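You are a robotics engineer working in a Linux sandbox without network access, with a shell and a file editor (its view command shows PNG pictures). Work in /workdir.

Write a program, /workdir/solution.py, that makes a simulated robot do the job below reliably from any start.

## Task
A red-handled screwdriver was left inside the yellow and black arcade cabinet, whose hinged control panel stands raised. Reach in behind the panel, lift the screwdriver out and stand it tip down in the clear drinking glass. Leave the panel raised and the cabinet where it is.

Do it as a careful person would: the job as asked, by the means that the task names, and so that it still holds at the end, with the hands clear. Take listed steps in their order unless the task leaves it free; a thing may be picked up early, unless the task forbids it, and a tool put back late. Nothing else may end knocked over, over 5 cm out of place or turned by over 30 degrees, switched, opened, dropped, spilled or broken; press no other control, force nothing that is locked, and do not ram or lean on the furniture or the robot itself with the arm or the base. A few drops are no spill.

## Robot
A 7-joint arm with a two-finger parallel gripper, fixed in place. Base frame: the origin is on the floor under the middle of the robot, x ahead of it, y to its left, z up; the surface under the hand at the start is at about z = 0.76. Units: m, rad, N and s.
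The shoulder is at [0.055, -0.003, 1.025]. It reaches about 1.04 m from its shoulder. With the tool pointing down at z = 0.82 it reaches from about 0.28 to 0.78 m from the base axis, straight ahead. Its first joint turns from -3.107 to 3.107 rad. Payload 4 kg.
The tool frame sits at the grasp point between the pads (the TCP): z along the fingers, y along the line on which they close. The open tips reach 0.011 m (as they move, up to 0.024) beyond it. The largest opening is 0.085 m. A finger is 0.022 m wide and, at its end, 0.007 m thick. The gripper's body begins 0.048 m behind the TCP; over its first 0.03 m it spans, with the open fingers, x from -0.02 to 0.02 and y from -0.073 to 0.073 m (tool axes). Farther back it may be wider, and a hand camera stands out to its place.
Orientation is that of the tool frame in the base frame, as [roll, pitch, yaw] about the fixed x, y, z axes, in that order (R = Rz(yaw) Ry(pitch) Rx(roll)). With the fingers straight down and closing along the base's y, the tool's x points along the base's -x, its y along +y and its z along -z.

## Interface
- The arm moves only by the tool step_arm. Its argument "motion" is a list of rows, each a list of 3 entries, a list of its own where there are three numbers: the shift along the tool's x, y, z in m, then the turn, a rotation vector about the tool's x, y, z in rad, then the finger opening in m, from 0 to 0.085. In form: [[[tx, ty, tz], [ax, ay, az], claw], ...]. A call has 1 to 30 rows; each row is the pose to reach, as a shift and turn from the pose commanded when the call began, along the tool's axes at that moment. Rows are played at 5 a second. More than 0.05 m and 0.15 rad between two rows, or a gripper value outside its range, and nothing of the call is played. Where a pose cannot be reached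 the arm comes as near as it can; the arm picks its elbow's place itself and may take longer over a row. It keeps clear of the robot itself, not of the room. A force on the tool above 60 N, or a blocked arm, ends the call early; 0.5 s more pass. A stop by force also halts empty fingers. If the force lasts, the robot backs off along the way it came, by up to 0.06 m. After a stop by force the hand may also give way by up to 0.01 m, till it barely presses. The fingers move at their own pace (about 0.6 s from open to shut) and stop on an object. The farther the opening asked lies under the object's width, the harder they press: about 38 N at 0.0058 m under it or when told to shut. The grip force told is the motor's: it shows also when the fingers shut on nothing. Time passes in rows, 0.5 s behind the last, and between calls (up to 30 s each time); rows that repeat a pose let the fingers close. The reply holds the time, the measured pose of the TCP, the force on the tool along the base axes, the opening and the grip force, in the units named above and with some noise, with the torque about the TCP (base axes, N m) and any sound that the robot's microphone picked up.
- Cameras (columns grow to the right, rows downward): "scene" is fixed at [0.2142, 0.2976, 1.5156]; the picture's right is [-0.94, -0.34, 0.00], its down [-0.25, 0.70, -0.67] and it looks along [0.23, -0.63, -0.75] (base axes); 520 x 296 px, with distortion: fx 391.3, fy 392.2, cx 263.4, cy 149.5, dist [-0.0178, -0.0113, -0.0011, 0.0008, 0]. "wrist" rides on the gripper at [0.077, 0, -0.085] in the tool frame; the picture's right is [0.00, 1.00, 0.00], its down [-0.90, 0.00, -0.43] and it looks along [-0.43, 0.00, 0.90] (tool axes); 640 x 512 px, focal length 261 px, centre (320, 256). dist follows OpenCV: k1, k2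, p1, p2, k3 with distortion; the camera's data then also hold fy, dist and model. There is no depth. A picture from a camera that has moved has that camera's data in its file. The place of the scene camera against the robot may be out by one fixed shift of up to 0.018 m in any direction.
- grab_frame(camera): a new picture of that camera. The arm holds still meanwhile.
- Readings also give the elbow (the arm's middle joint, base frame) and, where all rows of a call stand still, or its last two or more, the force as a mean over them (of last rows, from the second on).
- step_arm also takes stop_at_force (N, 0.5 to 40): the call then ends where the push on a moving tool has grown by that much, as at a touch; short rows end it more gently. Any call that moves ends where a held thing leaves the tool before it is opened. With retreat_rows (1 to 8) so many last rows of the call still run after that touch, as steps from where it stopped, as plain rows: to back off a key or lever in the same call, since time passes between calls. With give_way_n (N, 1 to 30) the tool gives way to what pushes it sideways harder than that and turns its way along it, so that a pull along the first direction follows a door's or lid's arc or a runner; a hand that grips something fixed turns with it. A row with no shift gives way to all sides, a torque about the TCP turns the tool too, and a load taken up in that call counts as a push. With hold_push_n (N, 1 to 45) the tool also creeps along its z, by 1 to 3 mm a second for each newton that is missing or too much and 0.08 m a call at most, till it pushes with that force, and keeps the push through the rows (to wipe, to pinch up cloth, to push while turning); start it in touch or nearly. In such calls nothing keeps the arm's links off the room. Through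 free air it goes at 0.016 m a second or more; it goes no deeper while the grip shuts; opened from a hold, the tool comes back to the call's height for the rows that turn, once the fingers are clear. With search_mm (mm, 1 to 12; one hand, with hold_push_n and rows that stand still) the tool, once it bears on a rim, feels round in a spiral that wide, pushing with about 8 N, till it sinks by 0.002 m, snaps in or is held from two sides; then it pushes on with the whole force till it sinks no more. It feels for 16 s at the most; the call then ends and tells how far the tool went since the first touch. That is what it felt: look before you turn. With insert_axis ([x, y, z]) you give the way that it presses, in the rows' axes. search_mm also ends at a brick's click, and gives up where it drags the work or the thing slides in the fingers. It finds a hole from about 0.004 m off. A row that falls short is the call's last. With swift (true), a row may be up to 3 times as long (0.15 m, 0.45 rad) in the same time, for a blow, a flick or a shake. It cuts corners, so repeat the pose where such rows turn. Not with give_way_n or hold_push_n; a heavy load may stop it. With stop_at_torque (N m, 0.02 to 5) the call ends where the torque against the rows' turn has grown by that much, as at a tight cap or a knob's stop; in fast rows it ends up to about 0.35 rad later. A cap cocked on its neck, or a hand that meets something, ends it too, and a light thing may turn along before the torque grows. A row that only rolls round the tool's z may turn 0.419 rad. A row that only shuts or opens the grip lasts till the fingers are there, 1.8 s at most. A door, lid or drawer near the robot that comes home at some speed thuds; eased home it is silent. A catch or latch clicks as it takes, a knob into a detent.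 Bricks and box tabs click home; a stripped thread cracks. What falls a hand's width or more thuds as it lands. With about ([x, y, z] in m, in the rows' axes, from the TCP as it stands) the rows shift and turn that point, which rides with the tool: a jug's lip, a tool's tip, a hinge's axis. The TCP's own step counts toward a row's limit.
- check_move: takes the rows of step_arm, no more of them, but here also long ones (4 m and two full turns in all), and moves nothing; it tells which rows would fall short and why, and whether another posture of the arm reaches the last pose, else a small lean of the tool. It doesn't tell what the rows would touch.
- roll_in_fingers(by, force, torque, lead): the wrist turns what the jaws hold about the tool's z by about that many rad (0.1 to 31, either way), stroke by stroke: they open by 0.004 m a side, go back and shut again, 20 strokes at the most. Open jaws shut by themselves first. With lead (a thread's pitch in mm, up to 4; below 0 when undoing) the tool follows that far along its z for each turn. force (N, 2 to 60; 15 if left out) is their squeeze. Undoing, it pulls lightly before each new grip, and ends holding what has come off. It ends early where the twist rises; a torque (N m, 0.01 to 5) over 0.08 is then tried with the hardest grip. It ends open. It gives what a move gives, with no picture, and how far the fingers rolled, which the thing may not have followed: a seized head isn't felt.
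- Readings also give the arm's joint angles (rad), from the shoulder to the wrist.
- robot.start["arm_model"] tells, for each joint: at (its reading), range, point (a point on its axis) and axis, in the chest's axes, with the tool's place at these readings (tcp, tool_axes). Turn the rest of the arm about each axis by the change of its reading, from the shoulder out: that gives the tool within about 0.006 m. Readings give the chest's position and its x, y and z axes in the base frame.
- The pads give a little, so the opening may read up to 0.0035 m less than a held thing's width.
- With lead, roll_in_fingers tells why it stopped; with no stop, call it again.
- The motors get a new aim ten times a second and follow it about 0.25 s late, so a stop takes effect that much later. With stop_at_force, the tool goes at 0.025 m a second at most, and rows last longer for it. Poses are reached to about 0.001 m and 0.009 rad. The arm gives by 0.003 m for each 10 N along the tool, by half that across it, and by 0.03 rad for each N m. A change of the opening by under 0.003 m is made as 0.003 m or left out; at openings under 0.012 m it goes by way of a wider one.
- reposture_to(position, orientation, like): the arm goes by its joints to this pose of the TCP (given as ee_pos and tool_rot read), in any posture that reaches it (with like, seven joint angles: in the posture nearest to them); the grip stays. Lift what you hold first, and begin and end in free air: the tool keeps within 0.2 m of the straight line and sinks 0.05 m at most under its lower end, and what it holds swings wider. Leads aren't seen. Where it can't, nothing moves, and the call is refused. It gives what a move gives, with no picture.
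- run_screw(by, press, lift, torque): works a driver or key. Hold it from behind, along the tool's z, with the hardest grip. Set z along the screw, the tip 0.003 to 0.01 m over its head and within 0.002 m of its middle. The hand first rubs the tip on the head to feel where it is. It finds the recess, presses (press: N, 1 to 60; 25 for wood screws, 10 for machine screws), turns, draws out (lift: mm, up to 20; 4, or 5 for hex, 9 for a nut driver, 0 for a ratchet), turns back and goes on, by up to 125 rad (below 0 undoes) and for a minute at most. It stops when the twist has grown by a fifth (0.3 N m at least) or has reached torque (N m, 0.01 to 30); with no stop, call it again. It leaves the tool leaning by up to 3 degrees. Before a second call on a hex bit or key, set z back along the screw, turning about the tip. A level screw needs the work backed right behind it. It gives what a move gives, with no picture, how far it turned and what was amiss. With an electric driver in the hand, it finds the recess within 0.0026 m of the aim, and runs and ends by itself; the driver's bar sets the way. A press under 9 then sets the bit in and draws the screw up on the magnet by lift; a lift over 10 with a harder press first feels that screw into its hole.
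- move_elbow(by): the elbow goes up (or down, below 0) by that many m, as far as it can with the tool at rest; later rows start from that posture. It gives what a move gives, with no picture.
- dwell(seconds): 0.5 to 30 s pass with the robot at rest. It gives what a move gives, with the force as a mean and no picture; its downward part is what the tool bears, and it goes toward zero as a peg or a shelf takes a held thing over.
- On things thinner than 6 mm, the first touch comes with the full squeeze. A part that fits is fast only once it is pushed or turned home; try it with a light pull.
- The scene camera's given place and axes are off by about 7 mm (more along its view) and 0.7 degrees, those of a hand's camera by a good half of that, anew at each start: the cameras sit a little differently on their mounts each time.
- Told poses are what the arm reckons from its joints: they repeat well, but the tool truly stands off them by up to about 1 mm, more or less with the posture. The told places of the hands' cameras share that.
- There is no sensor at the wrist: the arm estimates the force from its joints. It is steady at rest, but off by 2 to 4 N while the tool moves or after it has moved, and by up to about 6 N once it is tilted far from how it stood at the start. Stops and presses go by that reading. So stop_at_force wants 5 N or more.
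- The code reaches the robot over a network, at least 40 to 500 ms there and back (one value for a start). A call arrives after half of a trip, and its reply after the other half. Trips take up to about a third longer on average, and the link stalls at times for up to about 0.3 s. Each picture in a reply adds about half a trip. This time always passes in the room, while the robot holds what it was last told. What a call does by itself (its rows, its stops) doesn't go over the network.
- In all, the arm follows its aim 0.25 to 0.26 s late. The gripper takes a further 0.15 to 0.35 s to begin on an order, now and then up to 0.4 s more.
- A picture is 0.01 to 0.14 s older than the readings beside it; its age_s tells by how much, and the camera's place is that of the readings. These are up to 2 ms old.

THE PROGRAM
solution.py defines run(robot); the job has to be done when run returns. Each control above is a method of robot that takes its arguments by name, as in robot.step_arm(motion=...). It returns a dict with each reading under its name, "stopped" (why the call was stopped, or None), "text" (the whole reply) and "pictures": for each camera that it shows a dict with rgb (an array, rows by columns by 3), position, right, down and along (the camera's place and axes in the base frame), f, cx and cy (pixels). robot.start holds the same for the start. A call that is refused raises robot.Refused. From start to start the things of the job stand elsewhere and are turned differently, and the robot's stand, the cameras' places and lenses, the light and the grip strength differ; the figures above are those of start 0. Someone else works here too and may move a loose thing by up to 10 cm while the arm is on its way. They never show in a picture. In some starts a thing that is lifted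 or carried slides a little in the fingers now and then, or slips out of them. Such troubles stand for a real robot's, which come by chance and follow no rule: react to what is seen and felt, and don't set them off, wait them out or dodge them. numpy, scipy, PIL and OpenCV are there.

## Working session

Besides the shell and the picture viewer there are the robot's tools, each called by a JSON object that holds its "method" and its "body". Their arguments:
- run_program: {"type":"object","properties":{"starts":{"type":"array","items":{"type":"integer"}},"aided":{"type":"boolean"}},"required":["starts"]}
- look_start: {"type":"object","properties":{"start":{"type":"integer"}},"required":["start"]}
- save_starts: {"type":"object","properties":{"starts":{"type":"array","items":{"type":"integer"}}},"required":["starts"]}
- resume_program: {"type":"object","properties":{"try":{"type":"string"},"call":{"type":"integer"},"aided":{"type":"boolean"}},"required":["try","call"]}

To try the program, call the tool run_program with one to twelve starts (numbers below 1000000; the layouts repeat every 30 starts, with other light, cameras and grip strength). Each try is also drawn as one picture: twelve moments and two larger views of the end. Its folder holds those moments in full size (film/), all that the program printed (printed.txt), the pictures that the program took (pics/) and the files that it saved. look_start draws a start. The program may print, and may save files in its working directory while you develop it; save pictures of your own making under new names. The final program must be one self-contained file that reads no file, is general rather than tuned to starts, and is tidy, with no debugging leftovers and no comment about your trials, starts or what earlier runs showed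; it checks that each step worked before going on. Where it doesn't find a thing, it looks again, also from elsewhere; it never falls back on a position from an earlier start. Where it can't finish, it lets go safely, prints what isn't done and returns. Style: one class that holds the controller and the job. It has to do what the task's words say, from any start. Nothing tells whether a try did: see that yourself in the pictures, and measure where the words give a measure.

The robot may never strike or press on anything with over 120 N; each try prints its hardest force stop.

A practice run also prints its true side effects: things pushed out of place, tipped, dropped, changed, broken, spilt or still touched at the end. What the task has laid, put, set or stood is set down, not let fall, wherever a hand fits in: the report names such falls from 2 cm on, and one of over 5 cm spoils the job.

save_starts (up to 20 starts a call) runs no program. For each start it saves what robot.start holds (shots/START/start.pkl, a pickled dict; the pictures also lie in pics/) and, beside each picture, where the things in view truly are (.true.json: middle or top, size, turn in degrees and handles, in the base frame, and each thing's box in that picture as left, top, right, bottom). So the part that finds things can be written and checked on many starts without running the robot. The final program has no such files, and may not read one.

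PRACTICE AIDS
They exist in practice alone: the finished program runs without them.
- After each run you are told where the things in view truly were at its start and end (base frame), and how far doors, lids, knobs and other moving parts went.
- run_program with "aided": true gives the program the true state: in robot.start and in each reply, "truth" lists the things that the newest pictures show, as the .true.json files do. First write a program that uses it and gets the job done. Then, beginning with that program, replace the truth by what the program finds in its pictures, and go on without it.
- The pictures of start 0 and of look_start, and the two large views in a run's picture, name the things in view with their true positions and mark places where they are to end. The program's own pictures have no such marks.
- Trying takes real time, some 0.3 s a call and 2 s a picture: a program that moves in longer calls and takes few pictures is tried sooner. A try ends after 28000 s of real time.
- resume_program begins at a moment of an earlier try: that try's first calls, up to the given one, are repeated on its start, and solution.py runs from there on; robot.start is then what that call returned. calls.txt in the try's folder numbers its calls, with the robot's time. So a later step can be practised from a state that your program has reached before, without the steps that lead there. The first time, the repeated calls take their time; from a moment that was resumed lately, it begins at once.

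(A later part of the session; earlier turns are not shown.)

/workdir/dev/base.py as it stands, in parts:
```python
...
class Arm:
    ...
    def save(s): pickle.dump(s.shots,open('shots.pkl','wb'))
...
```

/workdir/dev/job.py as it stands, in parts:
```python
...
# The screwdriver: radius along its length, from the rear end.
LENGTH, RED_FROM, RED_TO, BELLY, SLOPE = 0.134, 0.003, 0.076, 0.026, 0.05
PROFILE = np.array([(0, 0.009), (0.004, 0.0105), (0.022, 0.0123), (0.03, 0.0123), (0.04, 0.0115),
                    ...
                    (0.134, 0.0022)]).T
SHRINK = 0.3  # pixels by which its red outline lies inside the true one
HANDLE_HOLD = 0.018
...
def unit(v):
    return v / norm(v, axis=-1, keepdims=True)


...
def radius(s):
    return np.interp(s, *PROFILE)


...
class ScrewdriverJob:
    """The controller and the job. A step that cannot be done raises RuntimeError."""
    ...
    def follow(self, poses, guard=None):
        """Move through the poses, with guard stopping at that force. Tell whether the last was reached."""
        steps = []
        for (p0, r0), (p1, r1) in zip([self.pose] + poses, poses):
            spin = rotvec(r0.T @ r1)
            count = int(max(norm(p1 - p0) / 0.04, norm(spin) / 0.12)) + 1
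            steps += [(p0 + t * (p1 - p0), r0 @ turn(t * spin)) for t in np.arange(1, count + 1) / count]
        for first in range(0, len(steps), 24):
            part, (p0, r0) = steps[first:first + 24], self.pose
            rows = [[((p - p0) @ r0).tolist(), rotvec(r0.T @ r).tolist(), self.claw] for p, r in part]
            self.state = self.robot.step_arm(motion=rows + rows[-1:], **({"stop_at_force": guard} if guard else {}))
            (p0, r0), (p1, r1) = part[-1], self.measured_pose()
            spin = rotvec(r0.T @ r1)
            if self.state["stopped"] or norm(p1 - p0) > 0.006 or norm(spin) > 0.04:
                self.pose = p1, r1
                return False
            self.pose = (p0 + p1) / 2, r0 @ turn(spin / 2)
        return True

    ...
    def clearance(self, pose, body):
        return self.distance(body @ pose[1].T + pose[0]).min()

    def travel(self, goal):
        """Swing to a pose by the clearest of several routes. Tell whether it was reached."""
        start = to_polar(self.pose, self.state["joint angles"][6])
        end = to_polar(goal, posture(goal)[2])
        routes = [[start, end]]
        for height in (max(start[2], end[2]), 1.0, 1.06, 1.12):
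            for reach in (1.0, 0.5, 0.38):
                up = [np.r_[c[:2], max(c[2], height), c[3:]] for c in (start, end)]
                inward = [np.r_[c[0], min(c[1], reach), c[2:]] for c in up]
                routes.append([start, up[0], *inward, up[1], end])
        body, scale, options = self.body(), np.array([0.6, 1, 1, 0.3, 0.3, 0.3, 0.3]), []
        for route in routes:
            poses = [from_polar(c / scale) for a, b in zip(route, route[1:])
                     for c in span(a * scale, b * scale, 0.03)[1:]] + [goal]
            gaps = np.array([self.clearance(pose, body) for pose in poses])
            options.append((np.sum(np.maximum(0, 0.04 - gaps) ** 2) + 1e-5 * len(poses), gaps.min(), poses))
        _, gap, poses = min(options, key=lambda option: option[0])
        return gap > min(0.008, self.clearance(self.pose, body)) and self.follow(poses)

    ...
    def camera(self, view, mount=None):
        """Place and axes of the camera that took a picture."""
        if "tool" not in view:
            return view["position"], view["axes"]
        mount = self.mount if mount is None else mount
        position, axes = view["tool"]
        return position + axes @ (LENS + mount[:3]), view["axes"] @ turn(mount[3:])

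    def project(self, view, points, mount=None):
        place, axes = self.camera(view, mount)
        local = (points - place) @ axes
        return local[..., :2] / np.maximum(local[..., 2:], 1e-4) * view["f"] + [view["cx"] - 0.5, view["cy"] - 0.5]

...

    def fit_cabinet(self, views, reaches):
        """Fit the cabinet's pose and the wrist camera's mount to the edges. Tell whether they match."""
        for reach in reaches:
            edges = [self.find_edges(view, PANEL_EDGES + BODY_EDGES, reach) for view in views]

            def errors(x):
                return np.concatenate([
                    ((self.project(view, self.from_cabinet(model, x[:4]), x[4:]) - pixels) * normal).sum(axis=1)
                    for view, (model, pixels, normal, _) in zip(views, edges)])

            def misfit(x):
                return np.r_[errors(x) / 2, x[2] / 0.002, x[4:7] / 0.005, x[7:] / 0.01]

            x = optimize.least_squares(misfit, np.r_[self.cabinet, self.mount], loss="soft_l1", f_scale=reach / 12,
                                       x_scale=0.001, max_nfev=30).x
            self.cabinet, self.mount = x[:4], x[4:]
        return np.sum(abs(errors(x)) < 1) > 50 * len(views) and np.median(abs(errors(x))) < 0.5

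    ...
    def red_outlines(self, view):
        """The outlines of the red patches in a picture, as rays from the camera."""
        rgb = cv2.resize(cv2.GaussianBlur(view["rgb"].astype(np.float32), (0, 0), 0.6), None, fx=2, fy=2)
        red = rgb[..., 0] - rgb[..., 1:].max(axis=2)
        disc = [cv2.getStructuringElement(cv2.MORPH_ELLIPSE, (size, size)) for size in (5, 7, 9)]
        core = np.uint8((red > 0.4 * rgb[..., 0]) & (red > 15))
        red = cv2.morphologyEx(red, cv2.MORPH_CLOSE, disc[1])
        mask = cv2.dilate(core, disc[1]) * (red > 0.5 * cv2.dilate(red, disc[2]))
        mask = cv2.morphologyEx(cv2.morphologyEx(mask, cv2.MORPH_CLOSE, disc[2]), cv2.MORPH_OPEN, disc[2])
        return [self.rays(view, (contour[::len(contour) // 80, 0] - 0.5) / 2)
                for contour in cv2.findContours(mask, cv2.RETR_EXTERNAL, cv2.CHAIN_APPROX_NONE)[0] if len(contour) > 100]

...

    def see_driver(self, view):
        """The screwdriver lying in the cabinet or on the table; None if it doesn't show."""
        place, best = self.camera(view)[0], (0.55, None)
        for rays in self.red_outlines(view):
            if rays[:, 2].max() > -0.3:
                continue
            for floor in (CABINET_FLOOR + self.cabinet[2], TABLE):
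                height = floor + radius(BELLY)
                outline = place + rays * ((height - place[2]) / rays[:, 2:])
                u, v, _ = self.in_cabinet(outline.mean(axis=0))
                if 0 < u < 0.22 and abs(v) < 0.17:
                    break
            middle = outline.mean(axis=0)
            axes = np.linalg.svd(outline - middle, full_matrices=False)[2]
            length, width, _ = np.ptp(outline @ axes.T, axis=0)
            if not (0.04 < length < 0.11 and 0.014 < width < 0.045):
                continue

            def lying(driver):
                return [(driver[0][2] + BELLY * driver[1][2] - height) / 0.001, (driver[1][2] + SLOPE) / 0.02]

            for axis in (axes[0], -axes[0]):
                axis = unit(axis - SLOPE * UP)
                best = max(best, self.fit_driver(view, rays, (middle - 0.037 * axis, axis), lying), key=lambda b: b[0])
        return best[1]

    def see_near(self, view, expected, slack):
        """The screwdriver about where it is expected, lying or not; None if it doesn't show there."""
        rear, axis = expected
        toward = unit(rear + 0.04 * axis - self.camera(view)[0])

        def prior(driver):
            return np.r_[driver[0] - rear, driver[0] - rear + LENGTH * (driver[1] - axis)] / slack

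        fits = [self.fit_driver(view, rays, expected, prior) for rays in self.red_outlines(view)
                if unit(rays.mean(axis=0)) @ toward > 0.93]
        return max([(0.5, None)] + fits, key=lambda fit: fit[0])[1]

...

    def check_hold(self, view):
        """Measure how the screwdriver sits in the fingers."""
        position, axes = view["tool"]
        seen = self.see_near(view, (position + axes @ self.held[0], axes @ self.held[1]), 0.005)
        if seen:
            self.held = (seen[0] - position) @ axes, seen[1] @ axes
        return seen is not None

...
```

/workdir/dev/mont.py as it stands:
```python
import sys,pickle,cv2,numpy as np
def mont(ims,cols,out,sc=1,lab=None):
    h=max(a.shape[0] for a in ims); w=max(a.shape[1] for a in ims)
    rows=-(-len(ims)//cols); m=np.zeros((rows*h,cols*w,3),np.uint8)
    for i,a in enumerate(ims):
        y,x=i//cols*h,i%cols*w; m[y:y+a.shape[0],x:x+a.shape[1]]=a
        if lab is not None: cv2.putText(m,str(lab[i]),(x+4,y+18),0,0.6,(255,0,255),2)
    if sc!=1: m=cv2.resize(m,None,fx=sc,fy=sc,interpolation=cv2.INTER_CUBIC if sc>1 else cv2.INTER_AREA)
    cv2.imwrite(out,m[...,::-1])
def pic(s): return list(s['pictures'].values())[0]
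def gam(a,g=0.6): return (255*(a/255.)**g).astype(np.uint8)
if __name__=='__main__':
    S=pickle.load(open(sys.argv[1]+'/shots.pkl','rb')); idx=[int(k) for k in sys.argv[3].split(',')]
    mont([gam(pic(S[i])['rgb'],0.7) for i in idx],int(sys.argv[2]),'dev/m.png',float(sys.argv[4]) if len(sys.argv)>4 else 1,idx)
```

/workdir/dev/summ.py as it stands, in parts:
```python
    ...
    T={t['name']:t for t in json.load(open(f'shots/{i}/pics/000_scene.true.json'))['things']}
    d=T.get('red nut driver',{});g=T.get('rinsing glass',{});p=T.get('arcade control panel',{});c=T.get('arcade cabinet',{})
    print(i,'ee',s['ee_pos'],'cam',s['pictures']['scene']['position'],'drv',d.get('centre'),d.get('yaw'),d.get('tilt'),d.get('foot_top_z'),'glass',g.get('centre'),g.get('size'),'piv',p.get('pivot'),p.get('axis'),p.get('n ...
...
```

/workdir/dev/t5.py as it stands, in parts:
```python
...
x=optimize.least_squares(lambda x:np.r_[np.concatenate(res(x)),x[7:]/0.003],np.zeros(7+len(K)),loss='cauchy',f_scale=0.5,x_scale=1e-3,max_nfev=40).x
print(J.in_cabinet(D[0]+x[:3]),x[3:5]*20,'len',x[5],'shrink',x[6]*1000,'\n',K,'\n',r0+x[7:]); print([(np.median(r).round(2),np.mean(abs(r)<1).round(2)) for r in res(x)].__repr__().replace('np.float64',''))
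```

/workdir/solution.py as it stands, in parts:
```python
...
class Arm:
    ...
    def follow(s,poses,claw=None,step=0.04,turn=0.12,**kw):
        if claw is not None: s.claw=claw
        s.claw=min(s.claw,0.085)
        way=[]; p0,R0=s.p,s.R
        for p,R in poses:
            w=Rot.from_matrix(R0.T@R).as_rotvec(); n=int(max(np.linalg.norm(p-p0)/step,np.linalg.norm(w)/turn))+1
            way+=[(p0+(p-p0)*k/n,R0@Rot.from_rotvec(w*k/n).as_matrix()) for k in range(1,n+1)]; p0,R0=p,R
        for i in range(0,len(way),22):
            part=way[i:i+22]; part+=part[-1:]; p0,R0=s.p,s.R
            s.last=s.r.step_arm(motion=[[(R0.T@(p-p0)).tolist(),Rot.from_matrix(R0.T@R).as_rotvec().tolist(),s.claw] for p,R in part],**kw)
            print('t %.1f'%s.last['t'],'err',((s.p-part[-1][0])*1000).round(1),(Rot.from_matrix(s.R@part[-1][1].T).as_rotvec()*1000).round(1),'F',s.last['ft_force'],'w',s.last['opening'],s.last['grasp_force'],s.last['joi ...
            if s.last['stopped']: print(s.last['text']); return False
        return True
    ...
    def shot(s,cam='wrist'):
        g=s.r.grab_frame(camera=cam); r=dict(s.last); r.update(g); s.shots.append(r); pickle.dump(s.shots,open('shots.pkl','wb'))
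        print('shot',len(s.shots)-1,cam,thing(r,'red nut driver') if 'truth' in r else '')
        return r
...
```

View /workdir/dev/m.png

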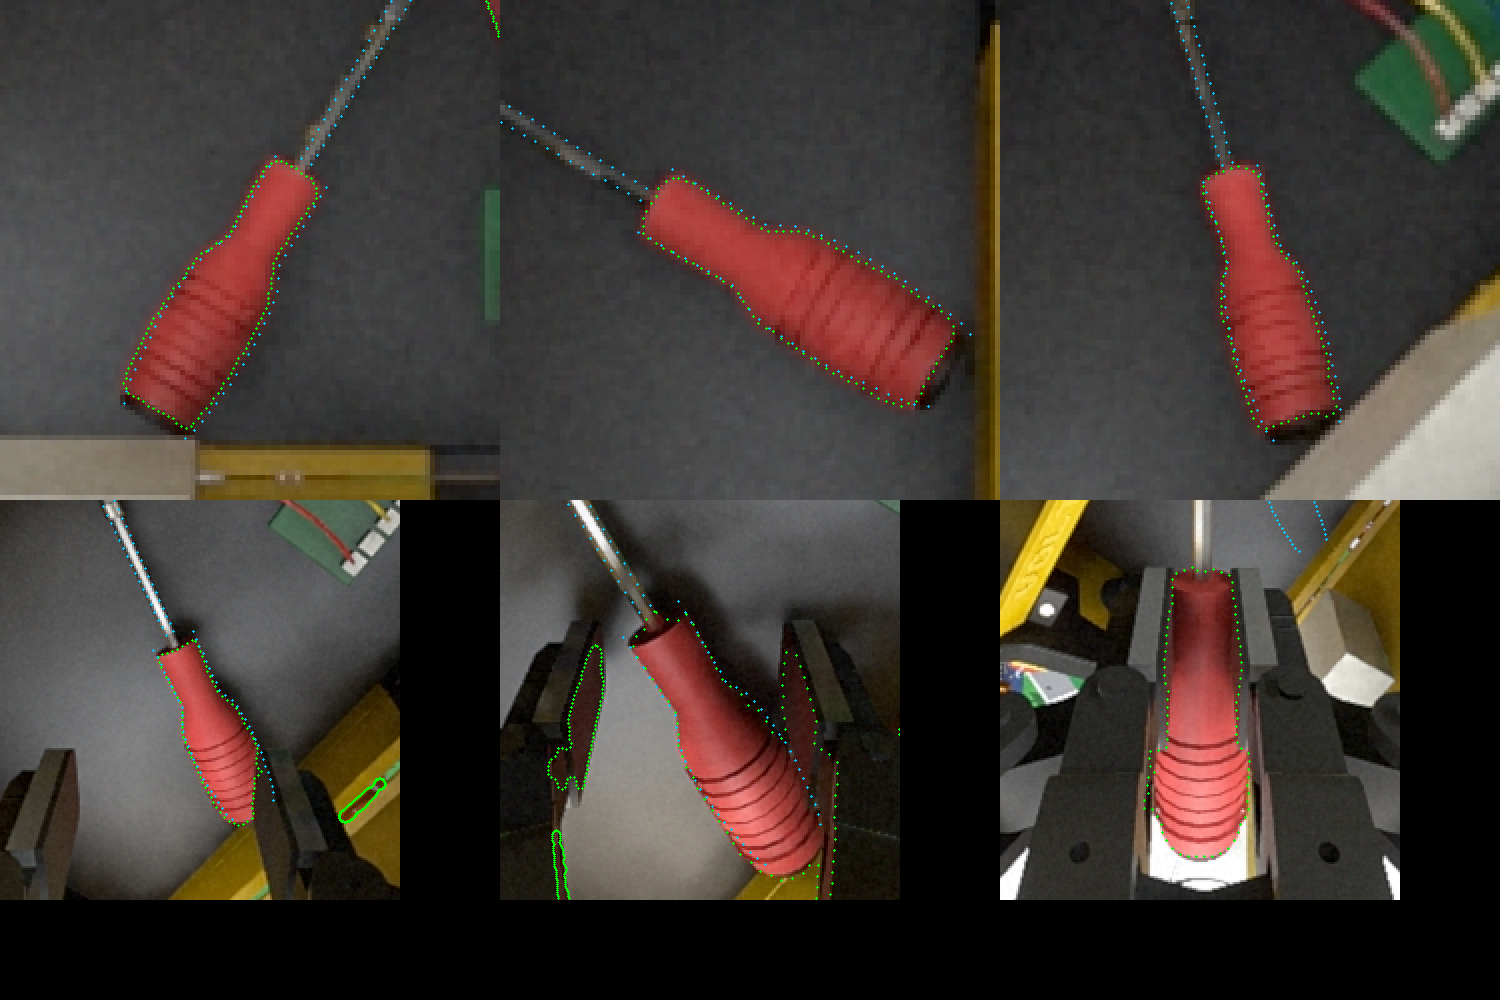

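```bash
cd /workdir; python - <<'EOF'
s=open('dev/job.py').read()
a=s.index('LENGTH, RED_FROM'); b=s.index('SHRINK =')
s=s[:a]+'''LENGTH, RED_FROM, RED_TO, BELLY, SLOPE = 0.134, 0.003, 0.074, 0.024, 0.05
PROFILE = np.array([(0, 0.009), (0.003, 0.0108), (0.012, 0.012), (0.022, 0.0126), (0.032, 0.0123),
                    (0.04, 0.0118), (0.045, 0.0103), (0.05, 0.0077), (0.055, 0.0073), (0.065, 0.0079),
                    (0.074, 0.008), (0.0741, 0.0015), (0.134, 0.0022)]).T
'''+s[b:]
s=s.replace('SHRINK = 0.3 ','SHRINK = 0.35 ').replace('& (red > 15))','& (red > 32))')
open('dev/job.py','w').write(s)
EOF
cat > dev/tail.py <<'EOF'


# ---- development only
import pickle, time, traceback
np.set_printoptions(precision=4, suppress=True, linewidth=220)
def _fmt(x):
    if isinstance(x, dict): return 'V%d' % x.get('n', -1)
    if isinstance(x, list) and len(x) > 4: return '[%d]' % len(x)
    if isinstance(x, (tuple, list)): return '(' + ','.join(_fmt(a) for a in x) + ')'
    if isinstance(x, np.ndarray): return 'R' if x.shape == (3, 3) else ('A' if x.size > 10 else '[' + ' '.join('%.4f' % a for a in x.ravel()) + ']')
    return '%.4f' % x if isinstance(x, float) else str(x)
class _Robot:
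    def __init__(s, r, log): s.r = r; s.log = log; s.start = r.start; s.Refused = r.Refused; s.n = 0; s.truth = None
    def __getattr__(s, name):
        def call(**kw):
            out = getattr(s.r, name)(**kw); s.n += 1; s.truth = out.get('truth')
            if name == 'step_arm':
                s.log('    #%d t%.1f' % (s.n, out['t']), len(kw['motion']), kw.get('stop_at_force', ''), out['ee_pos'], 'F', out['ft_force'], 'w', out['opening'], 'q', np.round(out['joint angles'], 2).tolist(), 'e', np.round(out['elbow'], 2).tolist())
                if out['stopped'] or 'reach' in out['text']: s.log('!! STOP', out['stopped'], '|', out['text'][:260].replace('\n', ' '))
            return out
        return call
class Debug(ScrewdriverJob):
    def __init__(s, robot):
        s.f = open('log.txt', 'w'); s.views = []
        super().__init__(_Robot(robot, s.log))
    def log(s, *a): print(*a, file=s.f, flush=True)
    def look(s, camera='wrist'):
        v = super().look(camera); v['n'] = len(s.views); t = s.robot.truth
        t = {} if t is None else {a['name']: a for a in (t if isinstance(t, list) else t['things'])}
        v['dbg'] = dict(cabinet=s.cabinet, mount=s.mount.copy(), glass=s.glass, held=s.held, opening=s.state['opening'], truth=t, call=s.robot.n); s.views.append(v)
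        d = t.get('red nut driver'); s.log('  look V%d' % v['n'], camera, '#%d' % s.robot.n, d and (d['centre'], d['tilt']), t.get('rinsing glass', {}).get('centre', ''))
        return v
def _wrap(name):
    def f(s, *a, **k):
        t = time.time(); r = getattr(ScrewdriverJob, name)(s, *a, **k); extra = ''
        if name == 'fit_cabinet': extra = _fmt(s.cabinet) + _fmt(s.mount)
        if name in ('check_hold', 'pick_up'): extra = 'held ' + _fmt(s.held)
        if name in ('see_driver', 'see_near') and r: extra = 'centre ' + _fmt(r[0] + 0.067 * r[1])
        if name == 'way_out': extra = 'gaps ' + str([round(1000 * float(s.clearance(p, a[2])), 1) for p in r[:16:2]])
        if name != 'travel' or not r: s.log(name, _fmt(a) if name not in ('way_out',) else '', '->', _fmt(r), extra, '%.1fs' % (time.time() - t))
        return r
    setattr(Debug, name, f)
for _n in 'match_paint fit_cabinet see_glass see_driver see_near plan_grasp way_out pick_up check_hold plan_lay_down lay_down plan_insertion stand_in_glass stands_in_glass travel back_out'.split():
    if hasattr(ScrewdriverJob, _n): _wrap(_n)
def run(robot):
    j = Debug(robot)
    try: j.run()
    finally: pickle.dump(j.views, open('views.pkl', 'wb')); np.save('bare.npy', np.packbits(j.bare))
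EOF
cat > dev/mk.sh <<'EOF'
cd /workdir; cat dev/job.py dev/tail.py > solution.py; python -c "import solution"
EOF
sh dev/mk.sh; python dev/t3.py | tail -19 | sed 's/np.float64//g'
```

```text
0 None (array([0.015 , 0.0674, 0.7967]), (-0.8), (-0.052)) 0.1 0.8
1 None (array([0.0143, 0.0674, 0.7967]), (-0.4), (-0.051)) 0.1 0.9
2 None (array([0.0138, 0.0674, 0.7968]), (-0.5), (-0.05)) 0.1 0.2
3 None (array([0.0143, 0.0678, 0.7966]), (-0.4), (-0.052)) 0.1 0.6
4 None (array([0.0141, 0.0677, 0.7968]), (-0.7), (-0.046)) 0.1 0.2
5 None (array([0.0146, 0.0671, 0.7966]), (-0.7), (-0.051)) 0.1 0.2
6 None (array([0.0153, 0.0663, 0.7965]), (-0.7), (-0.053)) 0.1 1.2
7 None (array([0.0158, 0.0661, 0.7967]), (-1.6), (-0.064)) 0.1 0.5
8 None (array([0.016 , 0.0661, 0.7965]), (-0.8), (-0.059)) 0.1 0.5
9 None (array([0.0157, 0.0667, 0.7966]), (-0.8), (-0.053)) 0.1 0.5
10 None (array([0.0154, 0.0667, 0.7965]), (-0.6), (-0.051)) 0.1 0.9
11 [ 0.3935 -0.0712] (array([0.0149, 0.0671, 0.7966]), (-0.7), (-0.045)) 0.1 1.0
12 None (array([0.015 , 0.0669, 0.7964]), (-0.7), (-0.047)) 0.1 0.5
13 [ 0.3928 -0.0712] (array([ 0.1669, -0.4558,  0.7749]), (-62.4), (-0.055)) 0.1 1.3
14 None (array([ 0.0141, -0.1726,  0.7746]), (-46.6), (-0.042)) 0.1 0.4
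15 None None 0.1 0.8
(array([0.0142, 0.0677, 0.7964]), (-0.6), (-0.048))
(array([0.0136, 0.0677, 0.7959]), (-0.7), (-0.045))
(array([0.0135, 0.0675, 0.7969]), (-0.8), (-0.062))
```

{"method": "run_program", "body": {"starts": [0], "aided": true}}

```text
start 0: the program ran to its end; ended at 185 s after 71 calls; force stops 0; side effects: none; picture: runs/009_start0/film.png
truly, at the start (base frame, m): red nut driver middle [0.661, -0.236, 0.793], turned -90.0 degrees; beaker top [0.393, -0.07, 0.772], turned 62.0 degrees; microfibre cloth middle [0.352, -0.423, 0.763], its own corners [[0.188, -0.253, 0.763], [0.185, -0.577, 0.764], [0.508, -0.585, 0.765], [0.51, -0.262, 0.767]], 100% lying open; joystick middle [0.526, -0.255, 0.888], turned to -0.9 degrees (shut 0.0, open -12.0); y button middle [0.609, -0.348, 0.914], slid to -0.0 (shut 0.0, open 0.003); arcade control panel middle [0.601, -0.301, 0.893], turned to 75.0 degrees (shut 0.0, open 75.0); b button middle [0.616, -0.346, 0.876], slid to -0.0 (shut 0.0, open 0.003); rinsing glass middle [0.393, -0.07, 0.806], turned 62.0 degrees; a button middle [0.634, -0.379, 0.881], slid to -0.0 (shut 0.0, open 0.003); start button middle [0.596, -0.276, 0.811], slid to -0.0 (shut 0.0, open 0.003)
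truly, at the end (base frame, m): red nut driver middle [0.386, -0.067, 0.829], turned -89.0 degrees; beaker top [0.393, -0.07, 0.772], turned 62.0 degrees; rinsing glass middle [0.393, -0.07, 0.806], turned 62.0 degrees; coin button middle [0.629, -0.08, 0.875], slid to -0.0 (shut 0.0, open 0.003); nippers handle middle [0.553, 0.117, 0.767], turned to -0.0 degrees (shut 0.0, open 14.0); circuit board middle [0.609, 0.048, 0.769], turned -38.0 degrees; blue nippers middle [0.582, 0.108, 0.767], turned -129.0 degrees; arcade control panel middle [0.601, -0.301, 0.893], turned to 75.0 degrees (shut 0.0, open 75.0); screen link lead middle [0.736, -0.036, 0.988]; video plug middle [0.641, 0.075, 0.768], turned -38.0 degrees; board power plug middle [0.652, 0.059, 0.767], turned -38.0 degrees; barrel plug middle [0.669, 0.017, 0.767], turned -139.0 degrees; board power lead middle [0.68, 0.104, 0.777]; arcade cabinet middle [0.709, -0.247, 0.959], turned -60.0 degrees; inline switch box middle [0.675, 0.121, 0.768], turned 23.0 degrees; thin white cable middle [0.768, -0.021, 0.865]
truly, parts that move: joystick turns from 0 (shut) to -12 (open) degrees: -0.9 at the start, -0.9 to -0.9 on the way, -0.9 at the end; y button slides from 0 (shut) to 3 (open) mm: -0 at the start, -0 to -0 on the way, -0 at the end; arcade control panel turns from 0 (shut) to 75 (open) degrees: 75 at the start, 75 to 75 on the way, 75 at the end; b button slides from 0 (shut) to 3 (open) mm: -0 at the start, -0 to -0 on the way, -0 at the end; a button slides from 0 (shut) to 3 (open) mm: -0 at the start, -0 to -0 on the way, -0 at the end; start button slides from 0 (shut) to 3 (open) mm: -0 at the start, -0 to -0 on the way, -0 at the end; coin button slides from 0 (shut) to 3 (open) mm: -0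 at the start, -0 to -0 on the way, -0 at the end; select button slides from 0 (shut) to 3 (open) mm: -0 at the start, -0 to -0 on the way, -0 at the end
The screwdriver stands tip down in the glass.
```

```bash
cd /workdir; cut -c1-230 runs/009_start0/log.txt
```

```text
    #1 t2.6 1  [0.2478, -0.3506, 1.0762] F [-0.1, 0.1, -0.1] w 0.0403 q [-1.08, 0.21, 0.01, 1.52, -0.0, 1.41, -2.06] e [0.1, -0.08, 1.44]
    #2 t3.4 1  [0.2477, -0.3506, 1.0762] F [0.0, 0.1, 0.0] w 0.0403 q [-1.08, 0.21, 0.01, 1.52, -0.0, 1.41, -2.06] e [0.1, -0.08, 1.44]
    #3 t4.7 3  [0.239, -0.3348, 1.0998] F [1.0, -2.9, -0.6] w 0.0403 q [-1.07, 0.16, 0.01, 1.51, -0.0, 1.47, -2.06] e [0.09, -0.06, 1.44]
  look V0 scene #4 ([0.661, -0.236, 0.793], 87) [0.393, -0.07, 0.806]
match_paint ((V0)) -> [0.6080 -0.3170 0.0000 0.5236]  2.5s
    #5 t13.0 25  [0.3981, -0.2055, 1.1193] F [-0.8, -1.9, 1.3] w 0.0403 q [-0.7, -0.25, -0.1, 2.05, -0.09, 0.67, 0.02] e [-0.02, 0.06, 1.43]
    #6 t14.2 3  [0.4032, -0.1984, 1.1201] F [-0.7, -2.3, 1.1] w 0.0403 q [-0.68, -0.26, -0.11, 2.07, -0.07, 0.63, 0.07] e [-0.03, 0.06, 1.43]
  look V1 wrist #7 ([0.661, -0.236, 0.793], 87) [0.393, -0.07, 0.806]
  look V2 scene #8 ([0.661, -0.236, 0.793], 87) [0.393, -0.07, 0.806]
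match_paint ((V1,V2)) -> [0.6110 -0.3070 0.0000 0.5096]  5.2s
fit_cabinet ((V1),(8,4)) -> True [0.6149 -0.3013 0.0001 0.5191][-0.0003 -0.0000 0.0004 0.0044 -0.0013 0.0003] 0.0s
    #9 t22.4 10  [0.5464, -0.2221, 1.0467] F [0.2, -0.1, 1.6] w 0.0403 q [-0.58, 0.35, -0.12, 1.47, -0.08, 1.04, 0.11] e [0.18, -0.08, 1.42]
  look V3 wrist #10 ([0.661, -0.236, 0.793], 87) [0.393, -0.07, 0.806]
fit_cabinet ((V3),(12,6,3)) -> True [0.6149 -0.3005 -0.0001 0.5197][0.0002 -0.0001 -0.0010 0.0026 0.0005 -0.0001] 0.0s
    #11 t26.8 17  [0.5976, -0.3059, 1.028] F [-1.1, 1.2, 1.8] w 0.0403 q [-0.74, 0.84, -0.37, 0.69, 0.04, 1.63, 1.41] e [0.29, -0.22, 1.31]
  look V4 wrist #12 ([0.661, -0.236, 0.793], 87) [0.393, -0.07, 0.806]
fit_cabinet ((V3,V4),(12,6,3)) -> True [0.6153 -0.2997 -0.0001 0.5208][0.0003 -0.0009 -0.0010 0.0018 0.0003 -0.0008] 0.1s
    #13 t31.5 18  [0.5865, -0.2255, 1.0254] F [-0.2, -0.9, 1.3] w 0.0403 q [-0.44, 0.63, -0.06, 1.04, 0.04, 1.43, 0.0] e [0.28, -0.11, 1.37]
  look V5 wrist #14 ([0.661, -0.236, 0.793], 87) [0.393, -0.07, 0.806]
fit_cabinet ((V3,V4,V5),(12,6,3)) -> True [0.6154 -0.2997 -0.0006 0.5226][0.0002 -0.0006 -0.0004 0.0020 -0.0001 -0.0019] 0.1s
    #15 t35.7 16  [0.5901, -0.1723, 0.9991] F [-0.1, -1.6, 1.4] w 0.0403 q [-0.17, 0.59, 0.24, 1.2, -0.11, 1.31, -1.26] e [0.29, -0.04, 1.37]
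  look V6 wrist #16 ([0.661, -0.236, 0.793], 87) [0.393, -0.07, 0.806]
fit_cabinet ((V3,V4,V5,V6),(12,6,3)) -> True [0.6161 -0.3000 -0.0011 0.5364][0.0006 -0.0003 -0.0002 -0.0003 0.0030 -0.0157] 0.1s
fit_cabinet ((V3,V4,V5,V6),(2.5000)) -> True [0.6161 -0.3000 -0.0010 0.5360][0.0006 -0.0003 -0.0002 -0.0002 0.0029 -0.0154] 0.0s
    #17 t40.5 19  [0.3816, -0.1344, 1.0761] F [0.9, -0.9, 0.3] w 0.0403 q [-0.33, 0.0, 0.06, 1.77, 0.0, 1.24, 0.0] e [0.06, -0.01, 1.45]
  look V7 wrist #18 ([0.661, -0.236, 0.793], 87) [0.393, -0.07, 0.806]
see_glass (V7) -> [0.3920 -0.0711]  0.1s
    #19 t42.8 7  [0.33, -0.0571, 1.0157] F [0.1, -1.8, 1.4] w 0.0403 q [-0.25, -0.13, -0.03, 2.09, -0.01, 1.05, 0.02] e [0.01, 0.01, 1.44]
  look V8 wrist #20 ([0.661, -0.236, 0.793], 87) [0.393, -0.07, 0.806]
see_glass (V8) -> [0.3926 -0.0693]  0.1s
    #21 t46.4 13  [0.5745, -0.214, 1.0251] F [-1.3, 0.6, -0.2] w 0.0403 q [-0.38, 0.62, 0.04, 1.06, -0.03, 1.47, 0.03] e [0.29, -0.1, 1.37]
  look V9 wrist #22 ([0.661, -0.236, 0.793], 87) [0.393, -0.07, 0.806]
see_driver (V9) -> ([0.5940 -0.2345 0.7955],[0.9988 0.0022 -0.0496]) centre [0.6609 -0.2344 0.7921] 0.3s
plan_grasp (([0.5940 -0.2345 0.7955],[0.9988 0.0022 -0.0496])) -> (0.0690,[-0.5309 0.1281 0.0447],0.0045)  5.9s
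way_out  -> [28] gaps [5.6, 6.9, 8.6, 10.2, 11.5, 15.0, 17.7, 18.4] 1.1s
    #23 t55.1 1  [0.5744, -0.2139, 1.0252] F [-1.3, 0.5, -0.1] w 0.0353 q [-0.38, 0.62, 0.04, 1.06, -0.03, 1.47, 0.03] e [0.28, -0.1, 1.37]
    #24 t56.0 1  [0.5744, -0.2139, 1.0252] F [-1.4, 0.5, -0.3] w 0.0353 q [-0.38, 0.62, 0.04, 1.06, -0.03, 1.47, 0.03] e [0.28, -0.1, 1.37]
    #25 t58.1 7  [0.65, -0.2437, 1.039] F [-1.5, -0.2, 0.8] w 0.0353 q [-0.5, 0.74, 0.0, 0.83, -0.24, 1.45, -0.04] e [0.3, -0.14, 1.34]
    #26 t65.1 17 8 [0.6573, -0.2351, 0.8896] F [-0.2, -1.1, 1.7] w 0.0353 q [-0.42, 0.87, 0.04, 1.02, -0.17, 1.19, -0.01] e [0.35, -0.14, 1.3]
  look V10 wrist #27 ([0.661, -0.236, 0.793], 87) [0.393, -0.07, 0.806]
see_driver (V10) -> ([0.5920 -0.2365 0.7955],[0.9986 0.0042 -0.0527]) centre [0.6589 -0.2362 0.7920] 0.3s
    #28 t72.3 16 15 [0.6506, -0.2432, 1.0395] F [-1.4, -0.8, -0.3] w 0.0353 q [-0.5, 0.74, 0.0, 0.82, -0.24, 1.46, -0.04] e [0.31, -0.14, 1.34]
back_out ([28]) -> None  3.6s
pick_up (([0.5940 -0.2345 0.7955],[0.9988 0.0022 -0.0496])) -> ([0.5920 -0.2365 0.7955],[0.9986 0.0042 -0.0527]) held None 20.1s
plan_grasp (([0.5920 -0.2365 0.7955],[0.9986 0.0042 -0.0527])) -> (0.0690,[-0.5046 -0.1001 0.3115],0.0045)  5.9s
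way_out  -> [27] gaps [5.2, 5.6, 7.5, 9.2, 10.8, 14.5, 17.3, 17.2] 1.2s
    #29 t80.2 1  [0.6505, -0.2433, 1.0395] F [-1.4, -0.8, -0.3] w 0.0353 q [-0.5, 0.74, 0.0, 0.82, -0.24, 1.46, -0.04] e [0.31, -0.14, 1.34]
    #30 t81.1 1  [0.6505, -0.2433, 1.0395] F [-1.6, -0.8, -0.3] w 0.0353 q [-0.5, 0.74, 0.0, 0.82, -0.24, 1.46, -0.04] e [0.31, -0.14, 1.34]
    #31 t85.0 16  [0.645, -0.2397, 1.0308] F [-2.0, -0.5, 1.6] w 0.0353 q [-0.37, 0.51, 0.03, 1.3, -0.02, 0.92, -0.09] e [0.25, -0.08, 1.39]
    #32 t91.6 16 8 [0.6539, -0.2363, 0.8909] F [0.2, 0.1, 2.1] w 0.0353 q [-0.29, 0.73, 0.09, 1.34, 0.02, 0.81, -0.17] e [0.33, -0.09, 1.34]
  look V11 wrist #33 ([0.661, -0.236, 0.793], 87) [0.393, -0.07, 0.806]
see_driver (V11) -> ([0.5929 -0.2364 0.7949],[0.9982 0.0031 -0.0600]) centre [0.6597 -0.2362 0.7909] 0.3s
    #34 t95.6 10 8 [0.6527, -0.2376, 0.8256] F [-1.8, 0.1, 0.6] w 0.0353 q [-0.27, 0.84, 0.11, 1.33, 0.02, 0.76, -0.21] e [0.36, -0.09, 1.3]
    #35 t97.0 4 8 [0.6553, -0.2343, 0.8108] F [-1.6, -0.2, 1.0] w 0.0353 q [-0.22, 0.83, 0.15, 1.45, 0.07, 0.58, -0.23] e [0.36, -0.07, 1.31]
    #36 t98.4 1  [0.6553, -0.2344, 0.811] F [-1.6, -0.1, 1.2] w 0.0158 q [-0.22, 0.83, 0.15, 1.45, 0.07, 0.58, -0.23] e [0.36, -0.07, 1.31]
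    #37 t99.2 1  [0.6553, -0.2344, 0.811] F [-1.4, -0.1, 1.5] w 0.0158 q [-0.22, 0.83, 0.15, 1.45, 0.07, 0.58, -0.23] e [0.36, -0.07, 1.31]
way_out  -> [27] gaps [5.3, 5.7, 7.9, 9.6, 11.2, 14.8, 17.8, 18.1] 1.0s
    #38 t109.1 25 10 [0.6484, -0.237, 1.0107] F [-1.0, -0.7, -0.4] w 0.0158 q [-0.35, 0.53, 0.05, 1.34, -0.03, 0.87, -0.12] e [0.26, -0.08, 1.39]
    #39 t110.7 3 10 [0.6486, -0.238, 1.0314] F [0.1, -0.9, -1.5] w 0.0158 q [-0.35, 0.52, 0.05, 1.29, -0.03, 0.93, -0.12] e [0.25, -0.08, 1.39]
pick_up (([0.5920 -0.2365 0.7955],[0.9986 0.0042 -0.0527])) -> None held ([-0.0659 0.0000 -0.0017],[0.9502 -0.0000 0.3117]) 38.0s
plan_insertion () -> None  0.0s
stand_in_glass () -> None  0.0s
plan_lay_down () -> ([0.5475 0.2525 0.7898],R)  0.2s
    #40 t116.7 25  [0.4385, 0.029, 1.0146] F [0.5, -2.9, 1.0] w 0.0158 q [-0.17, 0.12, -0.13, 1.86, -0.16, 1.04, 1.13] e [0.11, -0.01, 1.44]
    #41 t121.7 22  [0.5472, 0.2528, 0.9904] F [-0.4, -1.5, -0.4] w 0.0158 q [0.14, 0.74, -0.44, 1.06, 0.03, 1.48, 1.86] e [0.34, 0.03, 1.34]
  look V12 wrist #42 ([0.546, 0.254, 0.974], 73) 
see_glass (V12) -> None  0.1s
see_near (V12,([0.5922 0.2074 0.9744],[-0.7028 0.7099 -0.0453]),0.0050) -> None  0.1s
check_hold (V12) -> False held ([-0.0659 0.0000 -0.0017],[0.9502 -0.0000 0.3117]) 0.1s
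    #43 t123.9 6  [0.5469, 0.2522, 0.8148] F [0.5, -1.5, -0.2] w 0.0158 q [0.14, 0.92, -0.39, 1.3, 0.08, 1.07, 1.92] e [0.39, 0.04, 1.28]
    #44 t125.7 2 6 [0.548, 0.2525, 0.7901] F [0.3, -1.1, 1.5] w 0.0158 q [0.14, 0.95, -0.39, 1.32, 0.08, 1.01, 1.92] e [0.4, 0.04, 1.27]
    #45 t126.9 1  [0.548, 0.2525, 0.79] F [0.2, -1.3, 0.5] w 0.0383 q [0.14, 0.95, -0.39, 1.32, 0.08, 1.01, 1.92] e [0.4, 0.04, 1.27]
    #46 t127.7 1  [0.548, 0.2525, 0.7901] F [0.3, -1.2, 0.5] w 0.0383 q [0.14, 0.95, -0.39, 1.32, 0.08, 1.01, 1.92] e [0.4, 0.04, 1.27]
    #47 t129.1 4  [0.548, 0.253, 0.89] F [-0.9, 0.1, 0.1] w 0.038 q [0.13, 0.82, -0.42, 1.23, 0.06, 1.22, 1.89] e [0.36, 0.03, 1.31]
lay_down () -> [0.5477 0.2525 0.7900]  19.5s
    #48 t134.2 22  [0.492, 0.2232, 0.9657] F [0.6, -0.1, -0.2] w 0.038 q [0.56, 0.4, 0.12, 1.63, -0.07, 0.99, 0.07] e [0.2, 0.08, 1.41]
  look V13 wrist #49 ([0.546, 0.255, 0.77], 87) 
see_driver (V13) -> ([0.5921 0.2088 0.7731],[-0.7078 0.7044 -0.0542]) centre [0.5447 0.2560 0.7695] 0.6s
plan_grasp (([0.5921 0.2088 0.7731],[-0.7078 0.7044 -0.0542])) -> (0.0180,[0.0021 -0.0107 0.7116],0.0090)  0.2s
way_out  -> [18] gaps [41.8, 41.7, 41.8, 41.8, 41.8, 41.8, 41.8, 41.8] 0.0s
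    #50 t136.4 1  [0.492, 0.2232, 0.9655] F [0.7, 0.3, -0.2] w 0.0432 q [0.56, 0.4, 0.12, 1.63, -0.07, 0.99, 0.06] e [0.2, 0.08, 1.41]
    #51 t137.2 1  [0.492, 0.2231, 0.9655] F [0.7, 0.4, -0.3] w 0.0432 q [0.56, 0.4, 0.12, 1.63, -0.07, 0.99, 0.06] e [0.2, 0.08, 1.41]
    #52 t142.8 24  [0.5882, 0.212, 0.9161] F [-1.6, -1.0, 0.3] w 0.0432 q [-0.05, 1.12, -0.5, 0.74, -0.17, 1.72, 2.1] e [0.44, -0.02, 1.21]
    #53 t145.8 7 8 [0.5873, 0.2123, 0.8662] F [-0.8, -2.5, 0.1] w 0.0432 q [-0.06, 1.17, -0.49, 0.8, -0.15, 1.62, 2.14] e [0.44, -0.03, 1.19]
  look V14 wrist #54 ([0.546, 0.255, 0.77], 87) 
see_driver (V14) -> ([0.5919 0.2105 0.7720],[-0.7063 0.7053 -0.0601]) centre [0.5446 0.2578 0.7679] 0.3s
    #55 t149.6 10 8 [0.5882, 0.2126, 0.8009] F [0.3, -1.8, 0.8] w 0.0432 q [-0.05, 1.25, -0.45, 0.82, -0.16, 1.53, 2.21] e [0.46, -0.02, 1.16]
    #56 t151.0 4 8 [0.588, 0.2126, 0.7864] F [0.2, -1.1, 0.5] w 0.0432 q [-0.05, 1.27, -0.45, 0.83, -0.15, 1.51, 2.22] e [0.46, -0.02, 1.15]
    #57 t152.7 1  [0.5881, 0.2125, 0.7866] F [0.2, -1.2, 0.7] w 0.0248 q [-0.05, 1.27, -0.45, 0.83, -0.15, 1.51, 2.22] e [0.46, -0.02, 1.15]
    #58 t153.5 1  [0.5881, 0.2125, 0.7866] F [0.1, -1.0, 0.8] w 0.0248 q [-0.05, 1.27, -0.45, 0.83, -0.15, 1.51, 2.22] e [0.46, -0.02, 1.15]
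way_out  -> [18] gaps [41.8, 42.1, 42.2, 42.2, 42.2, 42.2, 42.2, 42.2] 0.0s
    #59 t159.6 18 10 [0.5882, 0.2132, 0.9167] F [-0.5, -1.2, -2.6] w 0.0248 q [-0.04, 1.12, -0.48, 0.72, -0.18, 1.74, 2.1] e [0.44, -0.02, 1.21]
pick_up (([0.5921 0.2088 0.7731],[-0.7078 0.7044 -0.0542])) -> None held ([-0.0130 0.0000 0.0066],[0.7205 0.0000 0.6934]) 19.1s
plan_insertion () -> (([0.3531 -0.0623 1.0056],R),([0.3669 -0.0648 0.8956],R))  0.0s
    #60 t162.1 25  [0.5865, 0.2134, 1.0495] F [-0.2, -1.0, -1.8] w 0.0248 q [-0.02, 1.1, -0.81, 0.38, 0.03, 2.05, 1.87] e [0.43, -0.01, 1.22]
!! STOP None | t: 162.1 ee_pos: [0.5865, 0.2134, 1.0495] tool_rot: [3.129, -0.71, 2.372] ft_force: [-0.2, -1.0, -1.8] moment: [0.29, -0.08, -0.18] opening: 0.0248 grasp_force: 38.6 joint angles: [-0.017, 1.101, -0.812, 0.38, 0.028
travel (([0.3531 -0.0623 1.0056],R)) -> False  3.4s
  look V15 wrist #61 ([0.544, 0.256, 1.033], 87) 
see_glass (V15) -> None  0.1s
    #62 t168.3 25  [0.3649, -0.0418, 1.0726] F [0.4, -0.9, 0.6] w 0.0248 q [-0.61, -0.05, -0.37, 1.83, -0.1, 1.29, 0.34] e [0.04, 0.01, 1.45]
    #63 t169.9 5  [0.3301, -0.0555, 1.0752] F [-0.4, -1.0, 0.4] w 0.0248 q [-0.71, -0.18, -0.39, 1.92, -0.09, 1.26, 0.13] e [-0.0, 0.05, 1.44]
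  look V16 wrist #64 ([0.371, -0.064, 1.028], 54) [0.393, -0.07, 0.806]
see_glass (V16) -> [0.3924 -0.0694]  0.1s
plan_insertion () -> (([0.3529 -0.0624 1.0056],R),([0.3667 -0.0649 0.8956],R))  0.0s
    #65 t172.5 8  [0.353, -0.062, 1.0058] F [-0.7, -0.9, 0.2] w 0.0248 q [-0.55, 0.36, -0.48, 1.68, 0.12, 1.53, -0.13] e [0.18, -0.08, 1.42]
  look V17 wrist #66 ([0.366, -0.065, 0.944], 24) [0.393, -0.07, 0.806]
see_glass (V17) -> [0.3934 -0.0690]  0.1s
see_near (V17,([0.3387 -0.0595 1.0045],[0.4005 -0.0696 -0.9138]),0.0050) -> ([0.3382 -0.0605 1.0025],[0.3837 -0.0619 -0.9214]) centre [0.3639 -0.0647 0.9407] 0.2s
check_hold (V17) -> True held ([-0.0125 0.0011 0.0087],[0.7070 -0.0047 0.7074]) 0.2s
plan_insertion () -> (([0.3543 -0.0611 1.0080],R),([0.3681 -0.0635 0.8980],R))  0.0s
    #67 t178.3 5 6 [0.368, -0.0639, 0.898] F [0.1, -1.0, 0.1] w 0.0248 q [-0.52, 0.52, -0.45, 1.82, 0.19, 1.22, -0.2] e [0.24, -0.11, 1.39]
    #68 t179.7 1  [0.368, -0.0639, 0.8982] F [0.0, -1.1, 0.7] w 0.0455 q [-0.52, 0.52, -0.45, 1.82, 0.19, 1.22, -0.2] e [0.24, -0.11, 1.39]
    #69 t180.5 1  [0.368, -0.0639, 0.8982] F [0.1, -1.0, 0.5] w 0.0455 q [-0.52, 0.52, -0.45, 1.82, 0.19, 1.22, -0.2] e [0.24, -0.11, 1.39]
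    #70 t184.5 3 10 [0.3682, -0.0632, 0.9787] F [0.2, -1.3, -2.3] w 0.0455 q [-0.53, 0.4, -0.46, 1.7, 0.14, 1.45, -0.15] e [0.2, -0.09, 1.41]
stand_in_glass () -> ([0.3533 -0.0621 0.8944],[0.4020 -0.0695 -0.9133])  26.4s
  look V18 wrist #71 ([0.386, -0.067, 0.829], 34) [0.393, -0.07, 0.806]
see_near (V18,([0.3533 -0.0621 0.8944],[0.4020 -0.0695 -0.9133]),0.0100) -> ([0.3505 -0.0601 0.8830],[0.5013 -0.0902 -0.8606]) centre [0.3841 -0.0661 0.8254] 0.2s
stands_in_glass (([0.3533 -0.0621 0.8944],[0.4020 -0.0695 -0.9133])) -> True  1.0s
```

View /workdir/runs/009_start0/film.png

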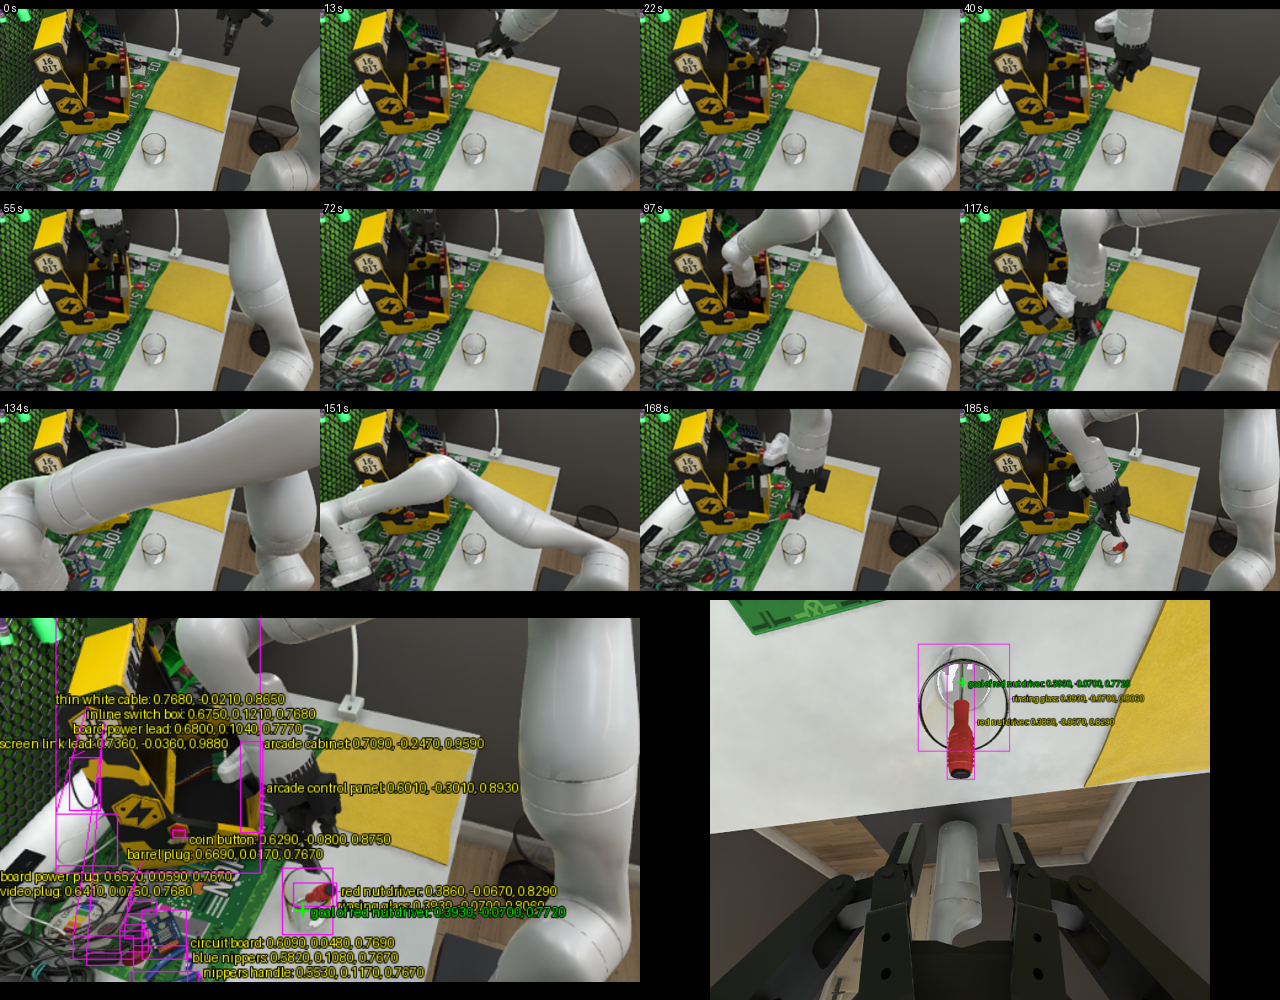

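```bash
cd /workdir; cat > dev/v.py <<'EOF'
import sys,time,pickle,glob; sys.path.insert(0,'dev')
from job import *
from mont import mont,gam
np.set_printoptions(precision=4,suppress=True,linewidth=200)
class Fake:
    start=pickle.load(open('shots/0/start.pkl','rb'))
J=ScrewdriverJob(Fake)
def load(run): return pickle.load(open(glob.glob(f'runs/{int(run):03d}_*/views.pkl')[0],'rb'))
def use(v):
    d=v['dbg']; J.cabinet=d['cabinet']; J.mount=d['mount'].copy(); J.glass=d['glass']; J.held=d['held']
def draw(v):
    use(v); a=gam(v['rgb'],0.8).copy()
    if 'tool' in v:
        dot=lambda q,c:cv2.circle(a,tuple(np.round(q).clip(-99,999).astype(int).tolist()),0,c,-1)
        for r in J.red_outlines(v):
            for q in J.project(v,J.camera(v)[0]+r): dot(q,(0,255,0))
        if J.held is not None:
            p,R=v['tool']; D=(p+R@J.held[0],R@J.held[1]); side=unit(np.cross(D[1],D[0]-J.camera(v)[0]))
            for s in np.arange(0,.134,.002):
                for k in (1,-1): dot(J.project(v,D[0]+s*D[1]+k*side*radius(s)),(0,200,255))
    return a
if __name__=='__main__':
    L=[a.split(':') for a in sys.argv[3:]]; C={r:load(r) for r,_ in L}
    mont([draw(C[r][int(i)]) for r,i in L],int(sys.argv[1]),'dev/m.png',float(sys.argv[2]),sys.argv[3:])
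EOF
python dev/v.py 2 1 9:6 9:12 9:14 9:17
```

```text
(no output)
```

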